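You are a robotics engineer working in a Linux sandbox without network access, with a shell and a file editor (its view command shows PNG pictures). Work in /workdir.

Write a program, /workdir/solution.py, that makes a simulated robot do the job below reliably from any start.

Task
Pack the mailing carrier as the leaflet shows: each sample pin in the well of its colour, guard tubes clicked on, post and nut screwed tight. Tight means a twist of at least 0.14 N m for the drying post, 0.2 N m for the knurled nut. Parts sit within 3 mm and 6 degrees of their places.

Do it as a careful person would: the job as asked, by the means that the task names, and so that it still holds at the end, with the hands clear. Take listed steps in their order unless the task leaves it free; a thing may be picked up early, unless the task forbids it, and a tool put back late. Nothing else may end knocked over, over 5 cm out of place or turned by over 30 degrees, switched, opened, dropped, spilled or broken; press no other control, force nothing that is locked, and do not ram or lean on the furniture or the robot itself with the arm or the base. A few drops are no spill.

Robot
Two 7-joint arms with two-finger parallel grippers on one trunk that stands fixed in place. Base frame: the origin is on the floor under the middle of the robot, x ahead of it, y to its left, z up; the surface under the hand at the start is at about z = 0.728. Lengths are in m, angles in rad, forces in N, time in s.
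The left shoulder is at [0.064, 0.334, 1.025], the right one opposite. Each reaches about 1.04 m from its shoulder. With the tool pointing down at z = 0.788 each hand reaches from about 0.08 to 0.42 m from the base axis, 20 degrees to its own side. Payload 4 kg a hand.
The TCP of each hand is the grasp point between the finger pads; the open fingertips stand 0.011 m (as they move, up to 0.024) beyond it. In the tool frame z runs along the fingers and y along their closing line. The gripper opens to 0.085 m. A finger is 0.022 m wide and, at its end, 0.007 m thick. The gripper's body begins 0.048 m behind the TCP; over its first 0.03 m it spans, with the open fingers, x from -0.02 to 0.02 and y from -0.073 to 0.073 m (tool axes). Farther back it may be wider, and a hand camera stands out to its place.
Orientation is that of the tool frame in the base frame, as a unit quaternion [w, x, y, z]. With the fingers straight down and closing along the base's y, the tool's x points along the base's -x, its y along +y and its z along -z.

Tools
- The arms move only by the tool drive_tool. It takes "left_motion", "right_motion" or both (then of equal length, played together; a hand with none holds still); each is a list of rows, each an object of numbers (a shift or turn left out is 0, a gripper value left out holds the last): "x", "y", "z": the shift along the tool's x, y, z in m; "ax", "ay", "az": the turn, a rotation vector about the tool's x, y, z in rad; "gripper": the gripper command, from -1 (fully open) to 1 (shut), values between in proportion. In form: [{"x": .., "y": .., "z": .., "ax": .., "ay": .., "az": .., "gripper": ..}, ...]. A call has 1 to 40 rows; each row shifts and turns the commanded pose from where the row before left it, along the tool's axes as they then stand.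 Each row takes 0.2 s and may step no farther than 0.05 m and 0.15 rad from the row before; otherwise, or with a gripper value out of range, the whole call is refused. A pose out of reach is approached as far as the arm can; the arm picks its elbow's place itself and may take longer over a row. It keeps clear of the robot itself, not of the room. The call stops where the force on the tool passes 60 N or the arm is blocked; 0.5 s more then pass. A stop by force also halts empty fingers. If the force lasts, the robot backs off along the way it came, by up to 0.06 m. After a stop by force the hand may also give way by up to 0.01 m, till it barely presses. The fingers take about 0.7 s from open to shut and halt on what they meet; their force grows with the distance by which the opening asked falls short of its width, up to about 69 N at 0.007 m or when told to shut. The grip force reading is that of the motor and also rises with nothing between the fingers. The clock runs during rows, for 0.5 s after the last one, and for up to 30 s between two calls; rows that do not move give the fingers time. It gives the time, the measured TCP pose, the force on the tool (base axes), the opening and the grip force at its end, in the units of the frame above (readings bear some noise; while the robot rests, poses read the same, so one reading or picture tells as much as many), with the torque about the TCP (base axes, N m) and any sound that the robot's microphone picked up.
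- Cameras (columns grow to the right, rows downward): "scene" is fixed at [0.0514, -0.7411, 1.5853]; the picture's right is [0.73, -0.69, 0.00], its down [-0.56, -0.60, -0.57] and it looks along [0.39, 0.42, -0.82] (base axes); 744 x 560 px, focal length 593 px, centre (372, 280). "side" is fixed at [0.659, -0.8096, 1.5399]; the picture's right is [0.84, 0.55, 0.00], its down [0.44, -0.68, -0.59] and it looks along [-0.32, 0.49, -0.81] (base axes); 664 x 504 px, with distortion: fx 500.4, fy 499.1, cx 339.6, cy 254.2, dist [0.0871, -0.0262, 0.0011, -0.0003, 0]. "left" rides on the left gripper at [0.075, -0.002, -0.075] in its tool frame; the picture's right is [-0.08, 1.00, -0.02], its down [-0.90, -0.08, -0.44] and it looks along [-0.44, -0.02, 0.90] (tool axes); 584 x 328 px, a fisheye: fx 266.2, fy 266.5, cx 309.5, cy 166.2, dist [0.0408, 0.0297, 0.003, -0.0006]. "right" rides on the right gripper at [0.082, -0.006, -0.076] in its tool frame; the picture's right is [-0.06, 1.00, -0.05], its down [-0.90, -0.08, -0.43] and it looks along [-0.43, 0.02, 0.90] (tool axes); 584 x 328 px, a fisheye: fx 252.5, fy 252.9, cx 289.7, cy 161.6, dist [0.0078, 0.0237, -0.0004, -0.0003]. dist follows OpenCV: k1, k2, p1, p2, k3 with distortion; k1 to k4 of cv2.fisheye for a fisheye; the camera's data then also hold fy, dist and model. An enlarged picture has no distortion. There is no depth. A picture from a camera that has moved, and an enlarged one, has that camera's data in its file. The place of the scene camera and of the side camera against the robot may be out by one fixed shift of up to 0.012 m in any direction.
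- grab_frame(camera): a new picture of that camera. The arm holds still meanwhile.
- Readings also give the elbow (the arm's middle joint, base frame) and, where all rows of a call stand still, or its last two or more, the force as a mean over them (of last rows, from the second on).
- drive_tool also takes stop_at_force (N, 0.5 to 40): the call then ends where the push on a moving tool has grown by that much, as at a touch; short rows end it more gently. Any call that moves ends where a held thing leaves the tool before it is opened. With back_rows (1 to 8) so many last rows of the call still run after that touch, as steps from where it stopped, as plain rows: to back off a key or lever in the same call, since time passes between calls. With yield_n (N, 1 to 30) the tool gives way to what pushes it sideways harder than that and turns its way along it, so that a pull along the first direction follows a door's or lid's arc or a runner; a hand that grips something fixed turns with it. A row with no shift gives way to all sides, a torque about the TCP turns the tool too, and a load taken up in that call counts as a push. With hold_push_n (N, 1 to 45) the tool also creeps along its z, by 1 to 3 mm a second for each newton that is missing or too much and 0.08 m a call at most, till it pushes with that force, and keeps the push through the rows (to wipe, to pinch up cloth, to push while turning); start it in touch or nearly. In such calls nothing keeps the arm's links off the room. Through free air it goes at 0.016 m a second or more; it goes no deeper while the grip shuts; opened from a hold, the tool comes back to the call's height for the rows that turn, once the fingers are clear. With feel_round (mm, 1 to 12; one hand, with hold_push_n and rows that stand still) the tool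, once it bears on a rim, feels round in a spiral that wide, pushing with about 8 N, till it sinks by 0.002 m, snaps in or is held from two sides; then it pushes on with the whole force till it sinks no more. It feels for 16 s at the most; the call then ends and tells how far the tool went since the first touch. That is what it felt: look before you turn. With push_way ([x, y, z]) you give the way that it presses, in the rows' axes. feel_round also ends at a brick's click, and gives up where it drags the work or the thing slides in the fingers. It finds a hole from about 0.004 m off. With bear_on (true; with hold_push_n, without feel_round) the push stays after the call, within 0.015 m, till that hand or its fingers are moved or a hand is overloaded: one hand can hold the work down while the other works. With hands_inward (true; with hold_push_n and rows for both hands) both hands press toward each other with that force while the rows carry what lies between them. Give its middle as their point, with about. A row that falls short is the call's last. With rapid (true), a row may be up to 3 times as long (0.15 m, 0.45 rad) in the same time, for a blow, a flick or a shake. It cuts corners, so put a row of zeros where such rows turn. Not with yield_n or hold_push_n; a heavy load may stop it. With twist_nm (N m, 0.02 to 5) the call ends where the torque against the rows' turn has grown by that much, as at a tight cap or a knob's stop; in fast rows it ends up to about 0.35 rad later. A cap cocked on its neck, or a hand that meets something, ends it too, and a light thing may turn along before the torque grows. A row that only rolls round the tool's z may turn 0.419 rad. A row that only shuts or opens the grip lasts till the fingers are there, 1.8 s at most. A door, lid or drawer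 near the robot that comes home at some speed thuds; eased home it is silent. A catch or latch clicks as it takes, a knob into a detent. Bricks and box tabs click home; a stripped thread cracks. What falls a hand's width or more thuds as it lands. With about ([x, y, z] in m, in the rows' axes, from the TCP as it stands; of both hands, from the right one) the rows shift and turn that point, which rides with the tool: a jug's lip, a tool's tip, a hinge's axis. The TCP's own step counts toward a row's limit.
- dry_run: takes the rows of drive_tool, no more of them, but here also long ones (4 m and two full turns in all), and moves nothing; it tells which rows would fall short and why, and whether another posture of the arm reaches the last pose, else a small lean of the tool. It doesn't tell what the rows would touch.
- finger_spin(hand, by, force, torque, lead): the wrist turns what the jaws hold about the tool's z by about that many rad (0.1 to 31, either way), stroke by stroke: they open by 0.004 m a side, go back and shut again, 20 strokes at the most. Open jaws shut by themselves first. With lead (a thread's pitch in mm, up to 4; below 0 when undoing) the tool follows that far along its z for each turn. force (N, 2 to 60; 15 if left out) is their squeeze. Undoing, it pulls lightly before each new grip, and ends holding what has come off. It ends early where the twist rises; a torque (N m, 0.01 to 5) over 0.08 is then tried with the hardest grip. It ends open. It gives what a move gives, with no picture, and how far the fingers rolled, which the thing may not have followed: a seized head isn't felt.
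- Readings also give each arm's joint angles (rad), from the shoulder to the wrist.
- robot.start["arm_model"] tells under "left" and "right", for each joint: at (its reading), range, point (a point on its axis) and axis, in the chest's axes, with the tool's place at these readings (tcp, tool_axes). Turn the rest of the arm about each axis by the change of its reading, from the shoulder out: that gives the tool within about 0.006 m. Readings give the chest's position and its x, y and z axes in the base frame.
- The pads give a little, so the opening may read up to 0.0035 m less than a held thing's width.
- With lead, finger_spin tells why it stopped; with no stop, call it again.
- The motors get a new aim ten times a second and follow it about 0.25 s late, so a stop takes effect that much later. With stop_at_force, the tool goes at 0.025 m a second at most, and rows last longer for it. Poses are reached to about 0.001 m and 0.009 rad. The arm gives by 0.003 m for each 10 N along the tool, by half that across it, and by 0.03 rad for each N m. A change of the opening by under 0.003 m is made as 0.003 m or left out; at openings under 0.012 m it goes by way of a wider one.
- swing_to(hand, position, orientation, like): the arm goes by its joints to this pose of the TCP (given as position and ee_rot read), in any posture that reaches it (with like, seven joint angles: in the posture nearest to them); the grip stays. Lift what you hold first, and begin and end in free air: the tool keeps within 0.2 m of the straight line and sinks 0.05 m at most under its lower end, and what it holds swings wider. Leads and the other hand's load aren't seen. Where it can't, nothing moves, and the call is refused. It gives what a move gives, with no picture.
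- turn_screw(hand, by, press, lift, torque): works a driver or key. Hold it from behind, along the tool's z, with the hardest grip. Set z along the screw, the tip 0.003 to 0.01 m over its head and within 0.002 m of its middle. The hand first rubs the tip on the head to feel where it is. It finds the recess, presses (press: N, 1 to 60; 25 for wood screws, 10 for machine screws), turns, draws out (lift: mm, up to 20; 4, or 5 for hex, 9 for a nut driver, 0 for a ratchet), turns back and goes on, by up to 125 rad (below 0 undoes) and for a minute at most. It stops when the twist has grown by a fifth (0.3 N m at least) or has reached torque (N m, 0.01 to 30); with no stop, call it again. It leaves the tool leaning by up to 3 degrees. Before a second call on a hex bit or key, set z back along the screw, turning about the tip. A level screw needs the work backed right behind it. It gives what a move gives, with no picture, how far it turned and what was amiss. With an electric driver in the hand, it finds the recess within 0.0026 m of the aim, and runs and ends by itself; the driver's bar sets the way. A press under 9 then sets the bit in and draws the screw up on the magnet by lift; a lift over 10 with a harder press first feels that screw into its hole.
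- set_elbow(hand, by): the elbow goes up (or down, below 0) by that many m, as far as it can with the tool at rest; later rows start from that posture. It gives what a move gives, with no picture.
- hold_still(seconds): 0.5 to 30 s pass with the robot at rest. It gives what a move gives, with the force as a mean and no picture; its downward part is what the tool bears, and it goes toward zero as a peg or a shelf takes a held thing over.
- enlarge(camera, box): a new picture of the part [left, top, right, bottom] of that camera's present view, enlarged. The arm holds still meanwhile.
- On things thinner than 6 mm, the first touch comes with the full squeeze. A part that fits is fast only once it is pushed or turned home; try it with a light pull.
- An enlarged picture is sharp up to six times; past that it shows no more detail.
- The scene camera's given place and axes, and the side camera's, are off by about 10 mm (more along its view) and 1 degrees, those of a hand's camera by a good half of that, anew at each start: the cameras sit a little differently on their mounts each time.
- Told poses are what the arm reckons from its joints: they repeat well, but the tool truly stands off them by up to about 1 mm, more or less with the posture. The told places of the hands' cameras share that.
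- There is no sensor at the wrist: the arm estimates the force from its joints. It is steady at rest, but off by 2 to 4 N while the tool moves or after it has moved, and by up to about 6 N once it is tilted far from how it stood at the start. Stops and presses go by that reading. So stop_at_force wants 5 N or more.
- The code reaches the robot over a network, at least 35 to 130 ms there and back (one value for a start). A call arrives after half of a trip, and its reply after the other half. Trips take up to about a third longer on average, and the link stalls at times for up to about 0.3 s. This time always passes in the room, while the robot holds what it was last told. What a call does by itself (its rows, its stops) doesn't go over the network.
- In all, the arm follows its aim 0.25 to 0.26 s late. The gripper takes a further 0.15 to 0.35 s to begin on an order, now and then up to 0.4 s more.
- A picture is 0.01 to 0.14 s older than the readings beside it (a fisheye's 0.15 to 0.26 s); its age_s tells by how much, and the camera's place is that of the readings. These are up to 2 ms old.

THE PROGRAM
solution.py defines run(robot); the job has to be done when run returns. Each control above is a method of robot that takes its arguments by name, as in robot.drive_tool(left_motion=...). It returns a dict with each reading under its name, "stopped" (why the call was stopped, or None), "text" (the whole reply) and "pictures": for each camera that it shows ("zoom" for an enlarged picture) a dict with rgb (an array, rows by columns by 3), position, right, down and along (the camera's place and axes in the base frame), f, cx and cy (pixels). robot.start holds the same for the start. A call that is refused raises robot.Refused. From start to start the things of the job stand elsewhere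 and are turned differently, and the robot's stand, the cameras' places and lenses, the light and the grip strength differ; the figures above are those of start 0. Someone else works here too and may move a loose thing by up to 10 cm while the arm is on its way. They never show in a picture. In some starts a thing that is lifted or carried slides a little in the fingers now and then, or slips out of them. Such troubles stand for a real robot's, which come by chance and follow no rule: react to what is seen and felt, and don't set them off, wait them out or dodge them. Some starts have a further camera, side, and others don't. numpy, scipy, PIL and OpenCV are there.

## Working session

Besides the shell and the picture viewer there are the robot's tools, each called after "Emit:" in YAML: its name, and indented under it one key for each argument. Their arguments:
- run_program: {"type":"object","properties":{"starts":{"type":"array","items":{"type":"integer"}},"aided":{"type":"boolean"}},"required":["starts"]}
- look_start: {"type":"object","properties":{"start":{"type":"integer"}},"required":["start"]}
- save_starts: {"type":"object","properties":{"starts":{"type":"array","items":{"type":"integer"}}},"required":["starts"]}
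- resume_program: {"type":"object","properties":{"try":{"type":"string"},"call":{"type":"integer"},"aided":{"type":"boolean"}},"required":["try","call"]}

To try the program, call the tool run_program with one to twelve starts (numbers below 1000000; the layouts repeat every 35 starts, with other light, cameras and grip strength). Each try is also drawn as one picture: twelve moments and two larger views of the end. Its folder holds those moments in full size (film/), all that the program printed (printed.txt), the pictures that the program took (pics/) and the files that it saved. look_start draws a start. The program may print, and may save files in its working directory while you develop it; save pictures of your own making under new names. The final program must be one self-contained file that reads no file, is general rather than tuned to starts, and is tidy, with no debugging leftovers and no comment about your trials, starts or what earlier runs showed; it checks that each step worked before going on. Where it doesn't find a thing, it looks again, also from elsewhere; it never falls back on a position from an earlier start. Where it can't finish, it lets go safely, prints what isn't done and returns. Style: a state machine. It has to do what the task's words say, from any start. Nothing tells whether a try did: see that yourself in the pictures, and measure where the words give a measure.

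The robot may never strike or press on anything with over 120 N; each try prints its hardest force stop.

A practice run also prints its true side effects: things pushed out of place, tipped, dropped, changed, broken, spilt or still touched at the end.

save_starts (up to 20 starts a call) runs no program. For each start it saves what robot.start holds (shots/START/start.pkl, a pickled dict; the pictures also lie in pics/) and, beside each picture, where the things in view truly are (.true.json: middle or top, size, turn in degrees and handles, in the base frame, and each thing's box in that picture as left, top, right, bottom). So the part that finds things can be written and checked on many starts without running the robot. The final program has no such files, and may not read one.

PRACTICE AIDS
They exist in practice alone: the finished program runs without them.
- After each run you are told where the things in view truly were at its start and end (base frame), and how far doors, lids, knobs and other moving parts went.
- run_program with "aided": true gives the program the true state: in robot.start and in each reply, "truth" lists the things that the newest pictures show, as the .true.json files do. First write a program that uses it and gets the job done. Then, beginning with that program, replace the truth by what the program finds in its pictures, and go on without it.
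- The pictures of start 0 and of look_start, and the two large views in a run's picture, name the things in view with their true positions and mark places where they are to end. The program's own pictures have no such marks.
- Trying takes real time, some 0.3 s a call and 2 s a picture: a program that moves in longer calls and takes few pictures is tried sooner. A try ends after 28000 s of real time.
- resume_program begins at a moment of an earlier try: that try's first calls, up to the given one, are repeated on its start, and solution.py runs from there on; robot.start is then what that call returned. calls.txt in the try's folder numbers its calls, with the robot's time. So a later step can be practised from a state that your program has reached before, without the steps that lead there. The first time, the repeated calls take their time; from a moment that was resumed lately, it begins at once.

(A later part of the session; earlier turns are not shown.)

View /workdir/runs/008_start10/film.png

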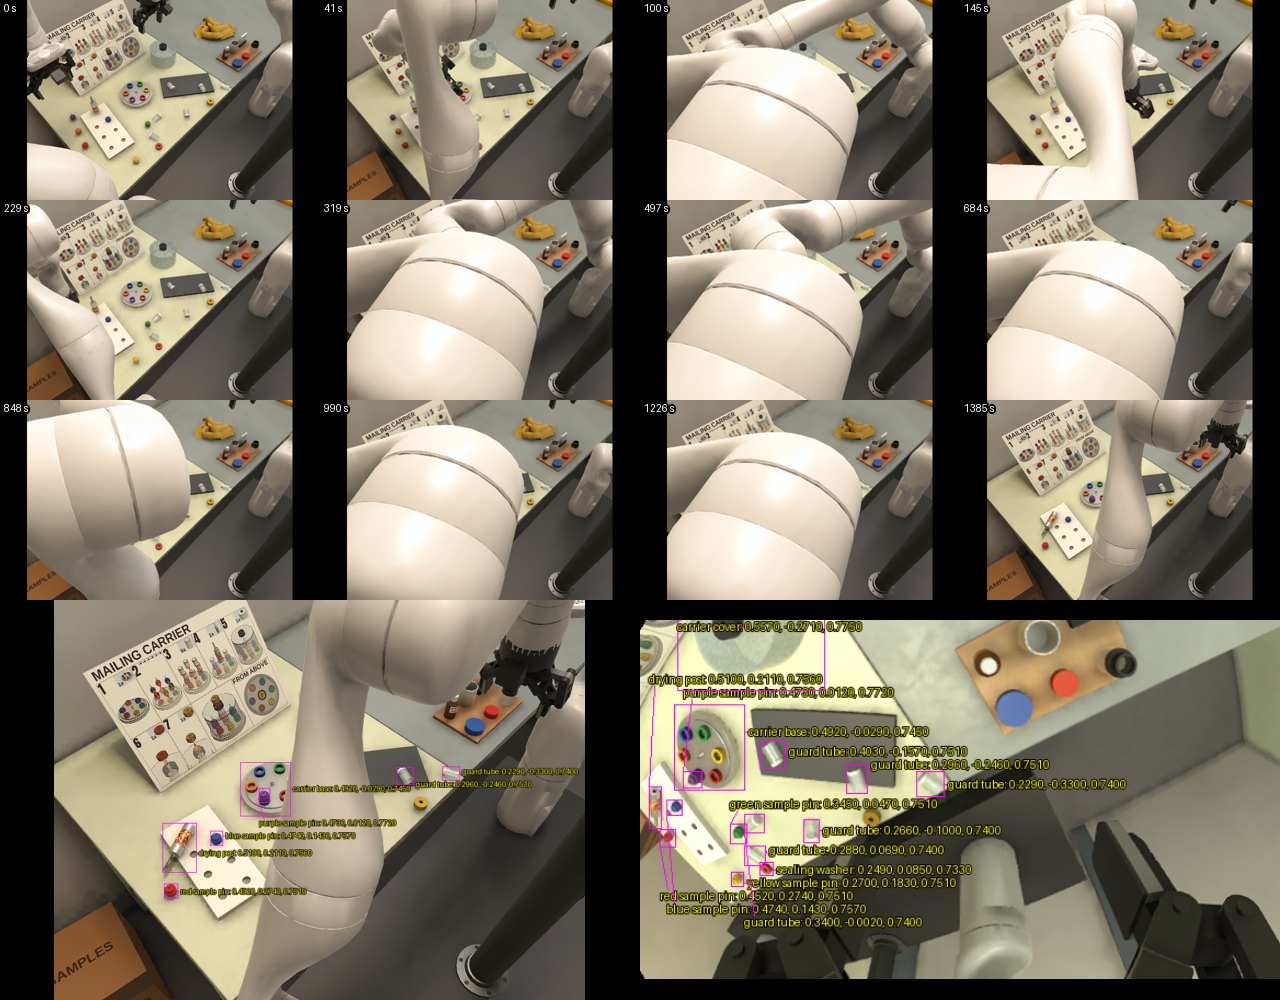

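```bash
cd /workdir && wc -l src/*.py && cat src/10_head.py src/20_shapes.py src/30_vision.py
```

```text
  119 src/10_head.py
  143 src/20_shapes.py
  143 src/30_vision.py
  125 src/40_search.py
   70 src/45_stereo.py
  188 src/50_arm.py
  145 src/60_cell.py
   42 src/70_calib.py
  123 src/75_survey.py
  202 src/80_plan.py
  298 src/90_machine.py
 1598 total
"""Packs the mailing carrier: pins, guard tubes, drying post, cover, washer and nut.

Every part is a solid of revolution, so one edge fitter measures them all: on the table, in the
fingers and on the carrier. The hand cameras are calibrated on the carrier's base, which also gives
the size of the kit and the height of the table. Everything else in the way is mapped by stereo.
The state machine that does the job is the class Packer at the end of this file.
"""
import itertools
from dataclasses import dataclass, replace
from functools import cached_property

import cv2
import numpy as np
from scipy.optimize import least_squares
from scipy.spatial import cKDTree
from scipy.spatial.transform import Rotation

MM = 1e-3
DEG = np.pi / 180
UP = np.array([0.0, 0.0, 1.0])
ROUGH_TABLE_HEIGHT = 0.73
LEAFLET_HEIGHT = 0.27
WIDE_OPEN = 0.085
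HOVER = 0.07


class Setback(Exception):
    """A step did not work; the state machine decides what to do about it."""


# ---------------------------------------------------------------------------------------------
# Geometry
# ---------------------------------------------------------------------------------------------

def length(v):
    return np.linalg.norm(v, axis=-1)


def unit(v):
    return v / np.maximum(length(v), 1e-12)[..., None]


def flat(v):
    return v * [1.0, 1.0, 0.0]


def heading(azimuth):
    return np.stack([np.cos(azimuth), np.sin(azimuth), np.zeros_like(azimuth)], axis=-1)


def azimuth_of(v):
    return np.arctan2(v[..., 1], v[..., 0])


def around(count):
    return np.arange(count) * 2 * np.pi / count


def wrapped(angle):
    return (angle + np.pi) % (2 * np.pi) - np.pi


def angle_between(a, b):
    return np.arctan2(length(np.cross(a, b)), a @ b)


def on_level(eye, points, level):
    """Where the lines from eye through the points cross the level plane of that height."""
    return eye + (points - eye) * (level - eye[..., 2:]) / (points - eye)[..., 2:]


def turn(rotation_vector):
    return cv2.Rodrigues(np.asarray(rotation_vector, float))[0]


def turn_vector(matrix):
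    return Rotation.from_matrix(matrix).as_rotvec()


def turn_onto(a, b):
    """The smallest rotation that takes the direction a to the direction b."""
    axis = np.cross(a, b)
    if length(axis) < 1e-9:
        axis = np.cross(a, [0.6, 0.8, 0.1])
    return turn(unit(axis) * angle_between(a, b))


@dataclass(frozen=True, eq=False)
class Pose:
    p: np.ndarray
    R: np.ndarray

    @property
    def axis(self):
        return self.R[:, 2]

    def outward(self, points):
        return points @ self.R.T + self.p

    def inward(self, points):
        return (points - self.p) @ self.R

    def __matmul__(self, other):
        return Pose(self.outward(other.p), self.R @ other.R)

    def inverse(self):
        return Pose(-self.p @ self.R, self.R.T)

    def shifted(self, by):
        return Pose(self.p + by, self.R)

    def turned(self, matrix, about):
        return Pose(about + matrix @ (self.p - about), matrix @ self.R)

    def toward(self, other, share):
        return Pose(self.p + share * (other.p - self.p),
                    self.R @ turn(share * turn_vector(self.R.T @ other.R)))


# ---------------------------------------------------------------------------------------------
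# Shapes of the parts and of the hand
# ---------------------------------------------------------------------------------------------

class Lathe:
    """A solid of revolution about z, from (radius, height) corners that run bottom to top."""

    def __init__(self, outside, bore=(), at=(0, 0, 0), scale=MM):
        self.outside = np.array(outside, float) * scale
        self.bore = np.array(bore, float).reshape(-1, 2) * scale
        self.at = np.array(at, float) * scale
        self.radius = self.outside[:, 0].max()

    def scaled(self, scale):
        return Lathe(self.outside, self.bore, self.at, scale)

    def contains(self, points):
        x, y, z = np.moveaxis(points - self.at, -1, 0)
        r = np.hypot(x, y)
        inside = (r < self.radius) & (z > self.outside[0, 1]) & (z < self.outside[-1, 1])
        r, z = r[inside], z[inside]
        solid = r < np.interp(z, self.outside[:, 1], self.outside[:, 0]) - 0.03 * MM
        if len(self.bore):
            solid &= r > np.interp(z, self.bore[:, 1], self.bore[:, 0]) + 0.03 * MM
        inside[inside] = solid
        return inside

    def edges(self, eye):
        """Points and tangents of the corner circles, and of the flanks as seen from eye."""
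        points, tangents = [], []
        for r, z in np.vstack([self.outside, self.bore]):
            if r > 2 * MM:
                angles = around(int(18 * np.sqrt(r / MM)))
                points.append(r * heading(angles) + z * UP)
                tangents.append(heading(angles + np.pi / 2))
        to_eye = flat(eye - self.at)
        for (r, low), (upper_r, high) in itertools.pairwise(self.outside):
            if r == upper_r and r < length(to_eye) and high - low > 2 * MM:
                heights = np.arange(low + 0.5 * MM, high, 0.8 * MM)
                for side in (-1, 1):
                    foot = r * heading(azimuth_of(to_eye) + side * np.arccos(r / length(to_eye)))
                    points.append(foot + heights[:, None] * UP)
                    tangents.append(np.tile(UP, (len(heights), 1)))
        return np.vstack(points) + self.at, np.vstack(tangents)

    def skin(self):
        """Points all over the outside, a few millimetres apart."""
        step = 3 * MM if self.radius < 20 * MM else 6 * MM
        corners = np.vstack([self.outside, [0.0, self.outside[-1, 1]]])
        rings = [ring for a, b in itertools.pairwise(corners)
                 for ring in np.linspace(a, b, int(length(b - a) / step) + 1, endpoint=False)]
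        return np.vstack([r * heading(around(int(6.3 * r / step) + 1)) + z * UP
                          for r, z in rings]) + self.at


class Shape:
    """A part: lathes with parallel axes. Its origin is the middle of its foot."""

    SIGHT_STEPS = np.geomspace(0.4 * MM, 110 * MM, 26)

    def __init__(self, *lathes):
        self.lathes = lathes
        self.radius = max(lathe.radius for lathe in lathes)
        self.height = max(lathe.outside[-1, 1] + lathe.at[2] for lathe in lathes)
        self.middle = UP * self.height / 2
        self.reach = np.hypot(self.radius, self.height / 2)

    def scaled(self, scale):
        return Shape(*(lathe.scaled(scale) for lathe in self.lathes))

    def joined(self, other, at):
        return Shape(*self.lathes, *(Lathe(lathe.outside, lathe.bore, lathe.at + at, 1.0)
                                     for lathe in other.lathes))

    @cached_property
    def skin(self):
        return np.vstack([lathe.skin() for lathe in self.lathes])

    def hides(self, points, eye):
        sight = points[:, None] + unit(eye - points)[:, None] * self.SIGHT_STEPS[:, None]
        return np.any([lathe.contains(sight) for lathe in self.lathes], axis=(0, 2))

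    def edges(self, pose, eye):
        """The edges that show from eye when the shape stands at pose."""
        eye = pose.inward(eye)
        points, tangents = map(np.vstack, zip(*(lathe.edges(eye) for lathe in self.lathes)))
        shown = ~self.hides(points, eye)
        return pose.outward(points[shown]), tangents[shown] @ pose.R.T

    def resting(self, R, spot):
        """The pose with that turn whose middle is over spot and whose lowest point is level with it."""
        return Pose(spot - flat(R @ self.middle) - UP * (self.skin @ R[2]).min(), R)


WELL_CIRCLE, WELL_FLOOR, WELL_TOP = 45.0, 19.7, 29.5

SHAPES = {
    "base": Shape(
        Lathe([(69.95, 1.1), (69.95, 14.7), (60.9, 14.7), (60.9, 18.2), (59.5, WELL_FLOOR),
               (3.7, WELL_FLOOR), (3.7, 31.1), (2.8, 32.5)]),
        *(Lathe([(12.62, WELL_FLOOR), (12.62, WELL_TOP)],
                bore=[(7.74, WELL_FLOOR), (7.74, 28.5), (8.86, WELL_TOP)],
                at=WELL_CIRCLE * heading(angle)) for angle in around(6))),
    "pin": Shape(Lathe([(6.6, 0), (7.55, 1), (7.55, 9.85), (11.25, 9.85), (11.25, 19.7), (7.97, 19.7),
                        (7.97, 25.4), (6.85, 26.5), (1.5, 26.5), (1.5, 32), (0.56, 32), (0.56, 45)])),
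    "tube": Shape(Lathe([(11.2, 0), (11.2, 28.2), (11.2, 32.55), (10.23, 33.5)])),
    "post": Shape(Lathe([(12.14, 0), (12.14, 15.1), (12.14, 51.1), (12.14, 70.4), (3.7, 70.4),
                         (3.7, 107.7), (2.8, 108.9)])),
    "cover": Shape(Lathe([(64.4, 0), (64.4, 76.9), (17.5, 76.9), (17.5, 92.6)],
                         bore=[(4.4, 76.9), (4.4, 92.6)])),
    "washer": Shape(Lathe([(13.03, 0), (13.03, 8.35)],
                          bore=[(5.15, 0), (4.16, 0.8), (4.16, 7.55), (5.15, 8.35)])),
    "nut": Shape(Lathe([(13.8, 0), (13.8, 16)], bore=[(4.2, 0), (4.2, 16)])),
}


def fingertip(opening):
    """How far the fingertips stand beyond the TCP; the fingers swing on links."""
    return np.sqrt(0.05715 ** 2 - (opening / 2 - 0.0055) ** 2) - 0.033


def hand_boxes(opening, camera):
    """Boxes (low corner, high corner) in the tool frame that enclose the hand. Pads come first."""
    half, tip = opening / 2 / MM, fingertip(opening) / MM
    finger = [((-11, 0, -38), (11, 7.5, 0)), ((-8, 7.5, -42), (8, 14, -6.5)),
              ((-15, 0, -62), (15, 33, -40)), ((-19, 0, -82), (19, 42, -58))]
    one = np.array(finger) + [0, half, tip]
    both = np.stack([one, np.sort(one * [1, -1, 1], axis=1)], axis=1).reshape(-1, 2, 3)
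    body = [((-20, -72, -105), (20, 72, -48)), ((-39, -39, -170), (39, 39, -103)),
            ((-47, -47, -360), (47, 47, -170)), ((-58, -20, -125), (-32, 20, -85)),
            ((38, -48, -172), (88, 48, -138)), camera / MM + [(-22, -19, -40), (22, 19, 5)]]
    return np.vstack([both, body]) * MM


def box_gaps(points, boxes):
    """For each box, the distance to the nearest of the points."""
    if not len(points):
        return np.full(len(boxes), np.inf)
    points, boxes = points.astype(np.float32).T[None], boxes.astype(np.float32)[..., None]
    beyond = np.maximum(np.maximum(boxes[:, 0] - points, points - boxes[:, 1]), 0)
    return np.sqrt((beyond * beyond).sum(axis=1).min(axis=1))


# ---------------------------------------------------------------------------------------------
# Measuring in pictures
# ---------------------------------------------------------------------------------------------

def camera_pose(data):
    axes = np.column_stack([data["right"], data["down"], data["along"]])
    return Pose(np.array(data["position"], float), Rotation.from_matrix(axes).as_matrix())


def lens_pixels(data, rays):
    """Where directions in a camera's own axes fall in its picture."""
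    x, y, z = np.moveaxis(rays, -1, 0)
    if data.get("model") == "fisheye":
        across = np.maximum(np.hypot(x, y), 1e-12)
        angle = np.arctan2(across, z)
        gain = angle * np.polyval([*data["dist"][::-1], 1.0], angle ** 2) / across
    else:
        gain = 1 / np.maximum(z, 1e-6)
        if data.get("model") == "radial":
            squared = np.minimum((x * x + y * y) * gain ** 2, 1.0)
            gain = gain * (1 + data["dist"][0] * squared + data["dist"][1] * squared ** 2)
    return np.stack([x * gain * data["f"] + data["cx"] - 0.5,
                     y * gain * data.get("fy", data["f"]) + data["cy"] - 0.5], axis=-1)


def sample(image, pixels):
    return cv2.remap(image, pixels.astype(np.float32), None, cv2.INTER_LINEAR,
                     borderMode=cv2.BORDER_REPLICATE)


class Picture:
    """A picture with the pose of its camera and, for a hand's camera, the hand that blocks the view."""

    def __init__(self, data, camera, tool=None, boxes=()):
        self.data, self.camera, self.tool, self.boxes = data, camera, tool, boxes
        self.rgb = np.ascontiguousarray(data["rgb"])
        self.size = np.array(self.rgb.shape[1::-1])

    @cached_property
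    def smooth(self):
        return cv2.GaussianBlur(self.rgb.astype(np.float32), (0, 0), 0.8)

    @cached_property
    def grain(self):
        """The step between neighbouring pixels that noise alone makes."""
        return max(float(np.median(length(np.diff(self.smooth[::4], axis=1)))), 0.3)

    def pixels(self, points):
        return lens_pixels(self.data, self.camera.inward(points))

    def pixel_size(self, point):
        return self.camera.inward(point)[2] / self.data["f"]

    def shows(self, points, margin=3):
        """Whether points lie in the picture and are not behind the hand."""
        pixels = self.pixels(points)
        shown = ((pixels > margin) & (pixels < self.size - 1 - margin)).all(axis=-1)
        if len(self.boxes):
            eye = self.tool.inward(self.camera.p)
            sight = self.tool.inward(points) - eye + 1e-12
            for low, high in self.boxes:
                a, b = (low - eye) / sight, (high - eye) / sight
                enter, leave = np.minimum(a, b).max(axis=-1), np.maximum(a, b).min(axis=-1)
                shown &= (enter > leave) | (enter > 1) | (leave < 0)
        return shown

    def plan_view(self, centre, half, cell):
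        """The picture laid on the level plane through centre: rows run along y, columns along x."""
        steps = np.arange(-round(half / cell), round(half / cell) + 1) * cell
        points = centre + np.stack([*np.meshgrid(steps, steps), np.zeros((len(steps),) * 2)], -1)
        blur = 0.45 * cell / self.pixel_size(centre)
        image = cv2.GaussianBlur(self.smooth, (0, 0), blur) if blur > 0.8 else self.smooth
        return sample(image, self.pixels(points)), points

    def nearest_edges(self, pixels, normals, window):
        """For each pixel, how far along its normal the likeliest edge lies, and how distinct it is."""
        steps = np.linspace(-1, 1, 2 * int(2 * window + 3) + 1) * int(2 * window + 3) / 2
        line = pixels[:, None] + normals[:, None] * steps[:, None]
        aside = (normals[:, ::-1] * [1.5, -1.5])[:, None]
        left, middle, right = (sample(self.smooth, line + k * aside) for k in (-1, 0, 1))
        profile = (left + middle + right) / 3
        slope = length(profile[:, 2:] - profile[:, :-2])
        skew = length(right - left)[:, 2:-2] / 3
        before, here, after = slope[:, :-2], slope[:, 1:-1], slope[:, 2:]
        peak = (here > before) & (here >= after) & (here > 1.6 * self.grain) & (here > 2 * skew)
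        distinct = peak * here / (here + 3 * self.grain)
        best = np.argmax(distinct * np.exp(-(steps[2:-2] / window) ** 2), axis=1)
        at = np.arange(len(pixels)), best
        bend = np.minimum(before[at] - 2 * here[at] + after[at], -1e-6)
        return steps[2:-2][best] + np.clip(0.25 * (before[at] - after[at]) / bend, -1, 1), distinct[at]


@dataclass
class Fit:
    pose: Pose
    support: float
    shown: float


def match_edges(picture, shape, pose, screens, window):
    """The shape's edges that should show, and by how many windows the picture's lie off them."""
    points, tangents = shape.edges(pose, picture.camera.p)
    shown = picture.shows(points)
    for screen, screen_pose in screens:
        shown &= ~screen.hides(screen_pose.inward(points), screen_pose.inward(picture.camera.p))
    if shown.sum() < 20:
        return None
    points, tangents = points[shown], tangents[shown]
    pixels = picture.pixels(points)
    normals = unit(picture.pixels(points + 1e-5 * tangents) - pixels)[:, ::-1] * [1, -1]
    offsets, distinct = picture.nearest_edges(pixels, normals, window)
    slopes = np.stack([((picture.pixels(points + 1e-5 * way) - pixels) * normals).sum(axis=1) / 1e-5
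                       for way in np.eye(3)], axis=1)
    return points, slopes / window, offsets / window, distinct, shown


def fit_pose(pictures, shape, guess, play, axes=np.eye(3), search=2.5 * MM, screens=()):
    """Moves the shape from guess until its edges lie on those in the pictures.

    play holds how far it may plausibly be shifted along, and turned about, the three axes.
    screens are (shape, pose) pairs of things that may stand in front of it.
    """
    pose, moved, firmness = guess, np.zeros(6), np.diag(1 / np.square(play))
    sizes = {picture: picture.pixel_size(guess.outward(shape.middle)) for picture in pictures if picture}
    for stage in (0, 0.2, 0.4, 0.6, 0.8, 1, 1):
        matches = [match_edges(picture, shape, pose, screens,
                               max(search ** (1 - stage) * (0.3 * MM) ** stage / size, 1.5 * 1.5 ** (1 - stage)))
                   for picture, size in sizes.items() if size > 0]
        if not any(matches):
            return Fit(guess, 0.0, 0.0)
        points, slopes, offsets, distinct, shown = map(np.concatenate, zip(*filter(None, matches)))
        middle = pose.outward(shape.middle)
        jacobian = np.hstack([slopes @ axes, np.cross(points - middle, slopes) @ axes])
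        misses = offsets
        for spread in np.linspace(0.7, 0.25, 5):
            weighted = jacobian.T * distinct ** 2 / (spread ** 2 + misses ** 2) / 8
            step = np.linalg.solve(weighted @ jacobian + firmness, weighted @ offsets - firmness @ moved)
            misses = offsets - jacobian @ step
        pose = pose.turned(turn(axes @ step[3:]), middle).shifted(axes @ step[:3])
        moved += step
    return Fit(pose, float(np.mean((distinct > 0) & (np.abs(misses) < 0.6))), float(shown.mean()))
```

```bash
cd /workdir && cat src/40_search.py src/45_stereo.py
```

```text
# ---------------------------------------------------------------------------------------------
# Finding things in pictures
# ---------------------------------------------------------------------------------------------

STANDING = [np.eye(3)]
LYING = [turn_onto(UP, axis) for axis in heading(around(36))]
UPSIDE_DOWN = [turn([np.pi, 0, 0])]


def edge_directions(image, grain):
    """Per pixel, the doubled angle of the edge's normal as a vector; it is short where no edge is."""
    gx, gy = (cv2.Sobel(image, -1, *order) / 8 for order in ((1, 0), (0, 1)))
    xx, yy, xy = ((a * b).sum(axis=2) for a, b in ((gx, gx), (gy, gy), (gx, gy)))
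    scale = xx + yy + (1.5 * grain) ** 2 + 0.2 * cv2.GaussianBlur(xx + yy, (0, 0), 3)
    return (xx - yy) / scale, 2 * xy / scale


def likely_poses(picture, shape, turns, centre, half):
    """Poses of the shape, resting within half of centre, at which its outline matches; best first."""
    eye, cell = picture.camera.p, max(0.7 * MM, shape.radius / 55, picture.pixel_size(centre))
    poses = [shape.resting(R, centre) for R in turns]
    outlines = [shape.edges(pose, eye) for pose in poses]

    def nearness(heights, level):
        return np.exp(-((heights - level) / (9 * MM)) ** 2)

    heights = outlines[0][0][:, 2]
    anchor = flat(centre) + UP * max(heights[::10], key=lambda level: nearness(heights, level).sum())
    plan, places = picture.plan_view(anchor, half + shape.reach + 8 * MM, cell)
    fields, scores = edge_directions(plan, picture.grain), []
    for points, tangents in outlines:
        laid = on_level(eye, points, anchor[2])
        along = azimuth_of(on_level(eye, points + 1e-4 * tangents, anchor[2]) - laid)
        weights = nearness(points[:, 2], anchor[2])
        columns, rows = np.round((laid - anchor)[:, :2] / cell).astype(int).T
        reach = np.abs([columns, rows]).max()
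        kernels = np.zeros((2, 2 * reach + 1, 2 * reach + 1), np.float32)
        for kernel, wave in zip(kernels, (np.cos, np.sin)):
            np.add.at(kernel, (rows + reach, columns + reach), -wave(2 * along) * weights / weights.sum())
        scores.append(sum(cv2.filter2D(image, -1, kernel, borderType=cv2.BORDER_CONSTANT)
                          for image, kernel in zip(fields, kernels)))
    best = np.max(scores, axis=0) * (np.abs(places - anchor).max(axis=2) < half)
    peaks = zip(*np.nonzero((best > 0.33) & (best == cv2.dilate(best, np.ones((13, 13))))))
    return [(best[at], poses[np.argmax([score[at] for score in scores])].shifted(places[at] - anchor))
            for at in sorted(peaks, key=lambda at: -best[at])]


def spot_carrier(picture, shape, centre, half, levels):
    """Finds the base, with whatever is on it, resting at one of the levels above centre."""
    turns = [turn(UP * yaw) for yaw in around(48)[:8]]
    matches = [match for level in levels
               for match in likely_poses(picture, shape, turns, centre + UP * level, half)[:2]]
    for _, guess in sorted(matches, key=lambda match: -match[0])[:4]:
        fit = fit_pose([picture], shape, guess, [0.02] * 3 + [0.02, 0.02, 0.2], search=3.5 * MM)
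        if fit.support > 0.6 and fit.shown > 0.5:
            return fit.pose
    return None


def facing(picture, pose, radius, height):
    """Points of a ring round a part's axis, on the side that the camera sees."""
    side = azimuth_of(pose.inward(picture.camera.p))
    return pose.outward(radius * heading(side + np.linspace(-1, 1, 15)) + UP * height)


def cap_evidence(picture, tube, pose):
    """On what share of its girth a tube at that pose shows a white cap next to its clear body."""
    rings = np.array([facing(picture, pose, tube.radius, share * tube.height)
                      for share in (0.94, 0.88, 0.79, 0.68)])
    if picture.shows(rings).mean() < 0.6:
        return 0.0
    red = sample(picture.smooth, picture.pixels(rings))[..., 0]
    return float(np.mean(red[:2].min(axis=0) > 1.04 * red[2:].max(axis=0) + 2))


def fit_resting(pictures, kind, shape, guess):
    """Measures a part that rests at about guess. Returns None if it is not there."""
    lying = abs(guess.axis[2]) < 0.7
    play = [6 * MM, 6 * MM, 8 * MM, 0.2, 0.2, 0.2]
    if kind == "tube" and lying:
        def capped(pose):
            return max(cap_evidence(picture, shape, pose) for picture in pictures)

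        ends = (guess, guess @ Pose(UP * shape.height, UPSIDE_DOWN[0]))
        guess = max((end.shifted(end.axis * slide * MM) for slide in (0, 1, -1, 2, -2, 3, -3, 4, -4, 5, -5, 6, -6)
                     for end in ends), key=capped)
        across = np.cross(UP, guess.axis) * 2 * MM
        fits = [fit_pose(pictures, shape, guess.shifted(across * side), play, search=1.5 * MM)
                for side in (0, 1, -1) if capped(guess) > 0.4]
        fits = [fit for fit in fits if fit.support > 0.5 and capped(fit.pose) > 0.55]
    else:
        fit = fit_pose(pictures, shape, guess, play)
        if not lying:
            plumb = guess.turned(turn_onto(guess.axis, UP * np.sign(guess.axis[2])), guess.outward(shape.middle))
            level = fit_pose(pictures, shape, plumb, play[:3] + [1e-4] * 3)
            fit = level if level.support > fit.support - 0.07 else fit
        fits = [fit] if fit.support > 0.58 else []
    return max((fit for fit in fits if fit.shown > 0.6), key=lambda fit: fit.support, default=None)


def tint(picture, shape, pose, points):
    """The hue (degrees) and saturation of those of the shape's points that show; NaN if none does."""
    points = pose.outward(points[~shape.hides(points, pose.inward(picture.camera.p))])
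    points = points[picture.shows(points)]
    if len(points) < 5:
        return np.nan, np.nan
    hue, saturation, _ = cv2.cvtColor(sample(picture.smooth, picture.pixels(points)[None]) / 255,
                                      cv2.COLOR_RGB2HSV)[0].T
    vivid = saturation >= np.median(saturation)
    return middle_hue(hue[vivid]), float(np.median(saturation[vivid]))


def middle_hue(hues):
    """The median of hues, with the seam of the colour circle laid at cyan, which no part has."""
    return np.nanmedian((np.asarray(hues) + 180) % 360 - 180, axis=0)


def well_hues(picture, shape, pose):
    return np.array([tint(picture, shape, pose, well.skin())[0] for well in shape.lathes[1:7]])


def hue_gap(a, b):
    return np.abs((np.subtract(a, b) + 180) % 360 - 180)


# ---------------------------------------------------------------------------------------------
# Mapping what else is in the way
# ---------------------------------------------------------------------------------------------

def relief(pictures, centre, half):
    """Points on the edges of all that stands round centre, by stereo from three places above it."""
    eye = pictures[0].camera.p
    cell = (eye[2] - centre[2]) / 400
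    plans, seen = [], []
    for picture in pictures:
        plan, places = picture.plan_view(centre, half, cell)
        plan = np.log(plan + 25)
        plans.append(plan - cv2.GaussianBlur(plan, (0, 0), 2.5))
        coarse = cv2.erode(picture.shows(places[::4, ::4]).astype(np.float32), np.ones((5, 5)))
        seen.append(cv2.resize(coarse, plan.shape[:2], interpolation=cv2.INTER_NEAREST))

    def energy(image):
        return cv2.blur(cv2.transform(image * image, np.ones((1, 3))), (7, 7))

    strength = energy(plans[0])
    noise = np.percentile(strength, 40)
    slope = sum(cv2.Sobel(plans[0], -1, *order) ** 2 for order in ((1, 0), (0, 1))).sum(axis=2)
    rows, columns = np.nonzero((strength > 10 * noise) & (seen[0] > 0)
                               & (slope > 0.7 * cv2.dilate(slope, np.ones((5, 5)))))
    baselines = [(picture.camera.p - eye)[:2] / cell for picture in pictures[1:]]
    parallaxes = np.arange(-0.7, 1.9, 1 / length(baselines).max())
    costs = np.empty((len(parallaxes), len(rows)), np.float32)
    for cost, parallax in zip(costs, parallaxes):
        total, views = 0.05, 0.05
        for plan, shown, baseline in zip(plans[1:], seen[1:], baselines):
            shift = np.column_stack([np.eye(2), baseline * parallax])
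            other, shown = (cv2.warpAffine(image, shift, plan.shape[:2]) for image in (plan, shown))
            unlike = energy(other - plans[0])[rows, columns] / (strength + energy(other))[rows, columns]
            total += np.minimum(unlike, 1.0) * (shown[rows, columns] > 0.99)
            views += shown[rows, columns] > 0.99
        cost[:] = total / views
    best, each = np.clip(costs.argmin(axis=0), 1, len(costs) - 2), np.arange(len(rows))
    before, here, after = (costs[best + k, each] for k in (-1, 0, 1))
    rival = np.where(np.abs(np.arange(len(costs))[:, None] - best) > 3, costs, 2.0).min(axis=0)
    parallax = np.interp(best + 0.5 * (before - after) / np.maximum(before - 2 * here + after, 1e-3),
                         np.arange(len(costs)), parallaxes)
    points = (eye + (places[rows, columns] - eye) / (1 + parallax[:, None]))[(here < 0.22) & (rival > here + 0.13)]
    points = points[cKDTree(points).query_ball_point(points, 6 * MM, return_length=True) >= 10]
    points = points[np.unique(np.round(points / (3 * MM)), axis=0, return_index=True)[1]]
    return points[cKDTree(points).query_ball_point(points, 0.025, return_length=True) >= 12]


def leaflet_sheet(points, table):
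    """Finds the leaning sheet among the points. Returns points all over it and its level direction."""
    high = points[points[:, 2] > table + 0.03]
    if len(high) < 60:
        return None
    triples = np.random.default_rng(0).choice(high, (400, 3))
    normals = unit(np.cross(triples[:, 1] - triples[:, 0], triples[:, 2] - triples[:, 0]))
    near = np.abs(high @ normals.T - (triples[:, 0] * normals).sum(axis=1)) < 6 * MM
    near &= (np.abs(normals[:, 2]) > 0.1) & (np.abs(normals[:, 2]) < 0.8)
    sheet = high[near[:, near.sum(axis=0).argmax()]]
    if len(sheet) < 60:
        return None
    middle = sheet.mean(axis=0)
    normal = np.linalg.svd(sheet - middle, full_matrices=False)[2][2]
    along = unit(np.cross(normal, UP))
    slope = np.cross(along, normal)
    spread = np.sort((sheet - middle) @ along)
    run = max(np.split(spread, np.nonzero(np.diff(spread) > 0.07)[0] + 1), key=len)
    return np.array([middle + along * side + slope * (table + height - middle[2]) / slope[2]
                     for side in np.arange(run[0] - 0.015, run[-1] + 0.02, 0.01)
                     for height in np.arange(0.004, LEAFLET_HEIGHT, 0.008)]), along
```

```bash
cd /workdir && cat src/50_arm.py src/60_cell.py
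```

```text
# ---------------------------------------------------------------------------------------------
# The arms
# ---------------------------------------------------------------------------------------------

class Chain:
    """An arm reduced to shoulder, elbow and wrist: close enough to plan postures with."""

    LOW = np.array([-2.6, -0.6, -3.0, 0.36, -1.9, -1.9, -2.8])
    HIGH = np.array([2.6, 2.05, 3.0, 2.35, 1.9, 1.9, 2.8])

    def __init__(self, model, chest):
        link, points, axes = Pose(np.array(chest), np.eye(3)), [], []
        for angle, point, axis in zip(model["at"], np.array(model["point"]), np.array(model["axis"])):
            points.append(link.outward(point))
            axes.append(link.R @ unit(axis))
            link = link.turned(turn(-angle * axes[-1]), points[-1])
        stretched = link @ Pose(np.array(model["tcp"]), np.array(model["tool_axes"]).T)
        self.axes = np.round(axes)
        self.signs = self.axes.sum(axis=1)
        self.shoulder = flat(points[0]) + UP * points[1][2]
        self.links = np.diff([points[1][2], points[3][2], points[5][2], stretched.p[2]])
        self.stretched = Rotation.from_matrix(stretched.R).as_matrix()

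    def forward(self, joints):
        p, R = self.shoulder, np.eye(3)
        for index, (angle, axis) in enumerate(zip(joints, self.axes)):
            R = R @ turn(angle * axis)
            if index % 2:
                p = p + R[:, 2] * self.links[index // 2]
        return Pose(p, R @ self.stretched)

    def posture(self, tool):
        """Elbow-up joint angles for the pose, with room left to the joints' ends, or None."""
        upper, fore, hand = self.links
        wrist = tool.p - hand * tool.axis - self.shoulder
        span = length(wrist)
        bend = (span ** 2 - upper ** 2 - fore ** 2) / (2 * upper * fore)
        if abs(bend) > 1:
            return None
        swing, elbow = azimuth_of(wrist), np.arccos(bend)
        lean = np.arccos(wrist[2] / span) - np.arctan2(fore * np.sin(elbow), upper + fore * bend)
        rest = (turn(UP * swing) @ turn([0, lean + elbow, 0])).T @ tool.R @ self.stretched.T
        for side in (1, -1):
            joints = self.signs * [swing, lean, 0, elbow, azimuth_of(side * rest[:, 2]),
                                   side * np.arccos(np.clip(rest[2, 2], -1, 1)),
                                   np.arctan2(side * rest[2, 1], -side * rest[2, 0])]
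            locked = abs(joints[5]) < 0.35 and abs(joints[4]) > 0.9
            if not locked and (joints > self.LOW).all() and (joints < self.HIGH).all():
                return joints
        return None

    def strain(self, *tools):
        """How awkward the poses are for the arm; infinite when one is out of reach."""
        worst = 0.0
        for tool in tools:
            joints = self.posture(tool)
            if joints is None:
                return np.inf
            share = (2 * joints - self.LOW - self.HIGH) / (self.HIGH - self.LOW)
            worst = max(worst, float((share ** 6).sum()))
        return worst


class Arm:
    """One arm with its gripper and camera."""

    def __init__(self, robot, side):
        self.robot, self.side = robot, side
        self.chain = Chain(robot.start["arm_model"][side], robot.start["chest position"])
        self.lens = robot.start["pictures"][side]
        self.aim = self.load = self.in_hand = None
        self.note(robot.start)
        self.mounts = [self.tool.inverse() @ camera_pose(self.lens)]
        self.told_mount = self.mounts[0]
        self.correction = Pose(np.zeros(3), np.eye(3))

    @property
    def mount(self):
        """Where the camera truly sits in the tool frame."""
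        return self.told_mount @ self.correction

    def boxes(self, opening=None):
        return hand_boxes(self.opening if opening is None else opening, self.mount.p)

    def note(self, reply):
        """Takes in a reply's readings. The commanded pose is not told, so it is tracked from them."""
        position, quaternion, joints, force, moment, self.opening, self.squeeze = (
            np.array(reply[f"{self.side}_{name}"]) for name in
            ("position", "ee_rot", "joint angles", "force", "moment", "opening", "finger_force"))
        self.reply, self.joints, self.force, self.moment = reply, joints, force, moment
        self.tool = Pose(position, Rotation.from_quat(np.roll(quaternion, -1)).as_matrix())
        on_track = (self.aim is not None and length(self.aim.p - position) < 1.8 * MM
                    and length(turn_vector(self.aim.R.T @ self.tool.R)) < 0.014)
        self.aim = self.aim.toward(self.tool, 0.35) if on_track else self.tool
        self.settled = False
        return reply

    def settle(self):
        if not self.settled:
            self.note(self.command("hold_still", seconds=0.5))
            self.settled = True

    def command(self, name, **arguments):
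        try:
            return getattr(self.robot, name)(**arguments)
        except self.robot.Refused as refusal:
            raise Setback(f"{name} was refused: {refusal}") from refusal

    def drive(self, rows, **options):
        """Plays the rows. Returns whether they all ran."""
        for first in range(0, len(rows), 40):
            chunk = rows[first:first + 40]
            reply = self.command("drive_tool", **{f"{self.side}_motion": chunk}, **options)
            for row in chunk:
                self.aim = self.aim @ Pose(np.array([row.get(k, 0.0) for k in ("x", "y", "z")]),
                                           turn([row.get(k, 0.0) for k in ("ax", "ay", "az")]))
            self.note(reply)
            if reply["stopped"] or "out of reach" in reply["text"]:
                return False
        return True

    def rows_through(self, poses, step, turn_step=0.14):
        """Evenly paced rows along the line from the commanded pose through the poses."""
        poses = [self.aim, *poses]
        marks = np.cumsum([0] + [max(length(b.p - a.p) / step, length(turn_vector(a.R.T @ b.R)) / turn_step,
                                     1e-6) for a, b in itertools.pairwise(poses)])
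        places = np.interp(np.linspace(0, marks[-1], int(np.ceil(marks[-1])) + 1), marks, range(len(poses)))
        stops = [poses[i].toward(poses[i + 1], place - i)
                 for place, i in zip(places, np.minimum(places.astype(int), len(poses) - 2))]
        steps = (a.inverse() @ b for a, b in itertools.pairwise(stops))
        return [dict(zip(("x", "y", "z", "ax", "ay", "az"), map(float, [*s.p, *turn_vector(s.R)])))
                for s in steps]

    def move(self, *poses, step=0.03, **options):
        return self.drive(self.rows_through(poses, step), **options)

    def rise(self, height, step=0.03):
        return self.move(self.aim.shifted(UP * height), step=step)

    def swing(self, pose, joints):
        quaternion = np.roll(Rotation.from_matrix(pose.R).as_quat(), 1)
        reply = self.command("swing_to", hand=self.side, position=pose.p.tolist(),
                             orientation=quaternion.tolist(), like=joints.tolist())
        self.aim = pose
        return not self.note(reply)["stopped"]

    @staticmethod
    def grip_row(opening):
        return {"gripper": float(np.clip(1 - 2 * opening / WIDE_OPEN, -1, 1))}

    def grip(self, opening):
        self.drive([self.grip_row(opening)])

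    def look(self, point, radius):
        """An enlarged picture of the ball around point, or None if the camera does not see it."""
        self.settle()
        ray = (self.tool @ self.mount).inward(point)
        aside = np.tan(np.arcsin(min(radius / length(ray), 0.8))) * heading(around(12))
        rim = lens_pixels(self.lens, (aside + UP) @ turn_onto(UP, unit(ray)).T)
        size = np.array(self.lens["rgb"].shape[1::-1])
        low, high = np.clip(rim.min(axis=0), 0, size), np.clip(rim.max(axis=0), 0, size)
        if angle_between(ray, UP) > 58 * DEG or (high - low).min() < 0.4 * np.ptp(rim, axis=0).min():
            return None
        half = np.maximum((high - low) / 2, size[0] / 12)
        middle = np.clip((low + high) / 2, half, size - half)
        box = [int(round(edge)) for edge in (*(middle - half), *(middle + half))]
        data = self.command("enlarge", camera=self.side, box=box)["pictures"]["zoom"]
        self.mounts.append(self.tool.inverse() @ camera_pose(data))
        self.told_mount = self.told_mount.toward(self.mounts[-1], 1 / len(self.mounts))
        return self.posed(data, self.opening)

    def posed(self, data, opening):
        told = camera_pose(data)
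        return Picture(data, told @ self.correction, told @ self.told_mount.inverse(),
                       self.boxes(opening)[:9])

    def viewpoint(self, point, azimuth, tilt, distance, aside=0.0):
        """The tool pose that shows point clear of the fingers, aside rad off the picture's middle."""
        R = tool_turn(azimuth + azimuth_of(point - self.chain.shoulder), tilt)
        return Pose(point - R @ self.mount.outward(turn([0.18, aside, 0]) @ UP * distance), R)


def tool_turn(azimuth, tilt):
    """Fingers down with the camera toward azimuth; a positive tilt raises the camera's side."""
    x = heading(azimuth)
    return np.column_stack([x, np.cross(x, UP), -UP]) @ turn([0, tilt, 0])


# ---------------------------------------------------------------------------------------------
# The work cell: what stands where, and how the arms get about in it
# ---------------------------------------------------------------------------------------------

@dataclass(eq=False)
class Part:
    """A loose part. well is, for a pin, the number of the well of its colour."""
    kind: str
    shape: Shape
    pose: Pose
    well: int | None = None

    @property
    def middle(self):
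        return self.pose.outward(self.shape.middle)

    @property
    def upright(self):
        return self.pose.axis[2] > 0.7

    @property
    def skin(self):
        return self.pose.outward(self.shape.skin)

    def envelops(self, points, margin):
        local = self.pose.inward(points) - self.shape.middle
        return ((length(flat(local)) < self.shape.radius + margin)
                & (np.abs(local[..., 2]) < self.shape.height / 2 + 2 * margin))


class Cell:
    """The robot's two arms and its knowledge of the table."""

    def __init__(self, robot):
        self.arms = [Arm(robot, "right"), Arm(robot, "left")]
        self.table = ROUGH_TABLE_HEIGHT
        self.carrier = None
        self.parts = []
        self.clutter = self.unknown_ground()

    def unknown_ground(self):
        """Stand-in obstacles until the table is mapped: low things anywhere, the leaflet behind."""
        points = np.array([(x, y, self.table + 0.125) for x in np.arange(0.2, 1.2, 0.015)
                           for y in np.arange(-0.7, 0.7, 0.015)])
        if self.carrier is None:
            return points + UP * 0.08
        away = flat(points - self.carrier.pose.p)
        rise = np.clip((length(away) - 0.09) / np.tan(20 * DEG), 0.125, LEAFLET_HEIGHT) - 0.125
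        points[:, 2] += rise * (np.abs(azimuth_of(away)) < 95 * DEG)
        return points[length(away) > 0.09]

    def obstacles(self, without=None):
        return np.vstack([self.clutter] + [part.skin for part in (self.carrier, *self.parts)
                                           if part and part is not without])

    def gaps(self, tool, boxes, obstacles):
        """For each box of a hand at that pose, the distance to the obstacles and to the table."""
        upward = tool.R[2]
        lowest = tool.p[2] + np.minimum(boxes[:, 0] * upward, boxes[:, 1] * upward).sum(axis=1)
        points = tool.inward(obstacles[obstacles[:, 2] > lowest.min() - 0.03])
        near = ((points > boxes[:, 0].min(axis=0) - 0.03) & (points < boxes[:, 1].max(axis=0) + 0.03))
        return np.minimum(box_gaps(points[near.all(axis=1)], boxes), 0.03), lowest - self.table

    def route(self, arm, goal, joints, boxes, obstacles):
        """The lowest clear way to goal. It follows the joints, so that the wrist never winds up."""
        count = 2 + int(max(np.abs(joints - arm.joints).max() / 0.1, length(goal.p - arm.aim.p) / 0.012))
        shares = np.linspace(0, 1, count)
        model = [arm.chain.forward(arm.joints + share * (joints - arm.joints)) for share in shares]
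        first, last = model[0].inverse() @ arm.aim, model[-1].inverse() @ goal
        poses = [pose @ first.toward(last, share) for pose, share in zip(model, shares)]
        heights = np.linspace(arm.aim.p[2], goal.p[2], count)
        for i, pose in enumerate(poses):
            from_end = min(length(flat(pose.p - end.p)) + 0.1 * length(turn_vector(end.R.T @ pose.R))
                           for end in (arm.aim, goal))
            margin = min(0.02, 0.4 * from_end)
            while margin > 0.5 * MM and np.min(self.gaps(
                    Pose(flat(pose.p) + UP * heights[i], pose.R), boxes, obstacles)) < margin:
                heights[i] += 0.01
        heights = np.minimum(np.maximum.accumulate(heights), np.maximum.accumulate(heights[::-1])[::-1])
        heights = np.max([heights, np.r_[heights[1:], 0], np.r_[0, heights[:-1]]], axis=0)
        return [Pose(flat(pose.p) + UP * z, pose.R) for pose, z in zip(poses, heights)] + [goal]

    def travel(self, arm, goal, opening=None):
        """Takes the hand to goal through free air, with the other arm out of the way."""
        for other in self.arms:
            if other is not arm:
                self.park(other)
        self.go(arm, goal, opening)

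    def go(self, arm, goal, opening=None):
        joints = arm.chain.posture(goal)
        if joints is None:
            raise Setback("a pose is out of the arm's reach")
        boxes = arm.boxes(max(arm.opening, opening or 0.0))
        if arm.load:
            skin = arm.in_hand.outward(arm.load.shape.skin)
            boxes = np.vstack([boxes, [[skin.min(axis=0), skin.max(axis=0)]]])
        route = self.route(arm, goal, joints, boxes, self.obstacles(arm.load))
        rows = arm.rows_through(route, 0.03 if arm.load else 0.04)
        if opening is not None:
            rows[0].update(arm.grip_row(opening))
        if arm.drive(rows) and (arm.load or np.abs(arm.joints - joints).max() < 0.7):
            return
        if arm.reply["stopped"]:
            raise Setback(arm.reply["stopped"])
        safe = UP * (self.table + 0.26)
        arm.rise(max(safe[2] - arm.aim.p[2], 0.0))
        above = next(pose for pose in (goal.shifted(UP * max(safe[2] - goal.p[2], 0.0) * share)
                                       for share in (1, 0.7, 0.4, 0)) if arm.chain.posture(pose) is not None)
        if not (arm.swing(above, arm.chain.posture(above)) and arm.move(goal)):
            raise Setback("the arm did not get to its goal")

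    def park(self, arm):
        """Draws an arm back in front of its own shoulder, out of the other's way."""
        outward = np.sign(arm.chain.shoulder[1]) * 25 * DEG
        rest = Pose(flat(arm.chain.shoulder) + 0.28 * heading(outward) + UP * (ROUGH_TABLE_HEIGHT + 0.33),
                    tool_turn(outward, 0.0))
        if length(arm.tool.p - rest.p) > 0.02:
            self.go(arm, rest)

    def viewpoints(self, arm, point, tilts, distances, asides=(0.0,)):
        """Reachable, clear tool poses from which the arm's camera looks at point."""
        obstacles, boxes = self.obstacles(), arm.boxes()
        for view in itertools.product(wrapped(around(12)), np.multiply(tilts, DEG), distances, asides):
            pose = arm.viewpoint(point, *view)
            if arm.chain.strain(pose) < 1.5 and np.min(self.gaps(pose, boxes, obstacles)) > 0.015:
                yield pose

    def look_down(self, point, distance):
        """Brings whichever camera does it best over point. Returns that arm, or None if none can."""
        def cost(choice):
            arm, pose = choice
            return (4 * angle_between(pose.outward(arm.mount.p) - point, UP) + arm.chain.strain(pose)
                    + 0.1 * np.abs(arm.chain.posture(pose) - arm.joints).max()
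                    + 0.6 * length(pose.p - arm.tool.p))

        choices = [(arm, pose) for arm in self.arms if not (arm.load and arm.load.kind == "cover")
                   for pose in self.viewpoints(arm, point, (-15, 0, 15, 30, 45), [distance])]
        if not choices:
            return None
        arm, pose = min(choices, key=cost)
        self.travel(arm, pose, None if arm.load else WIDE_OPEN)
        return arm
```

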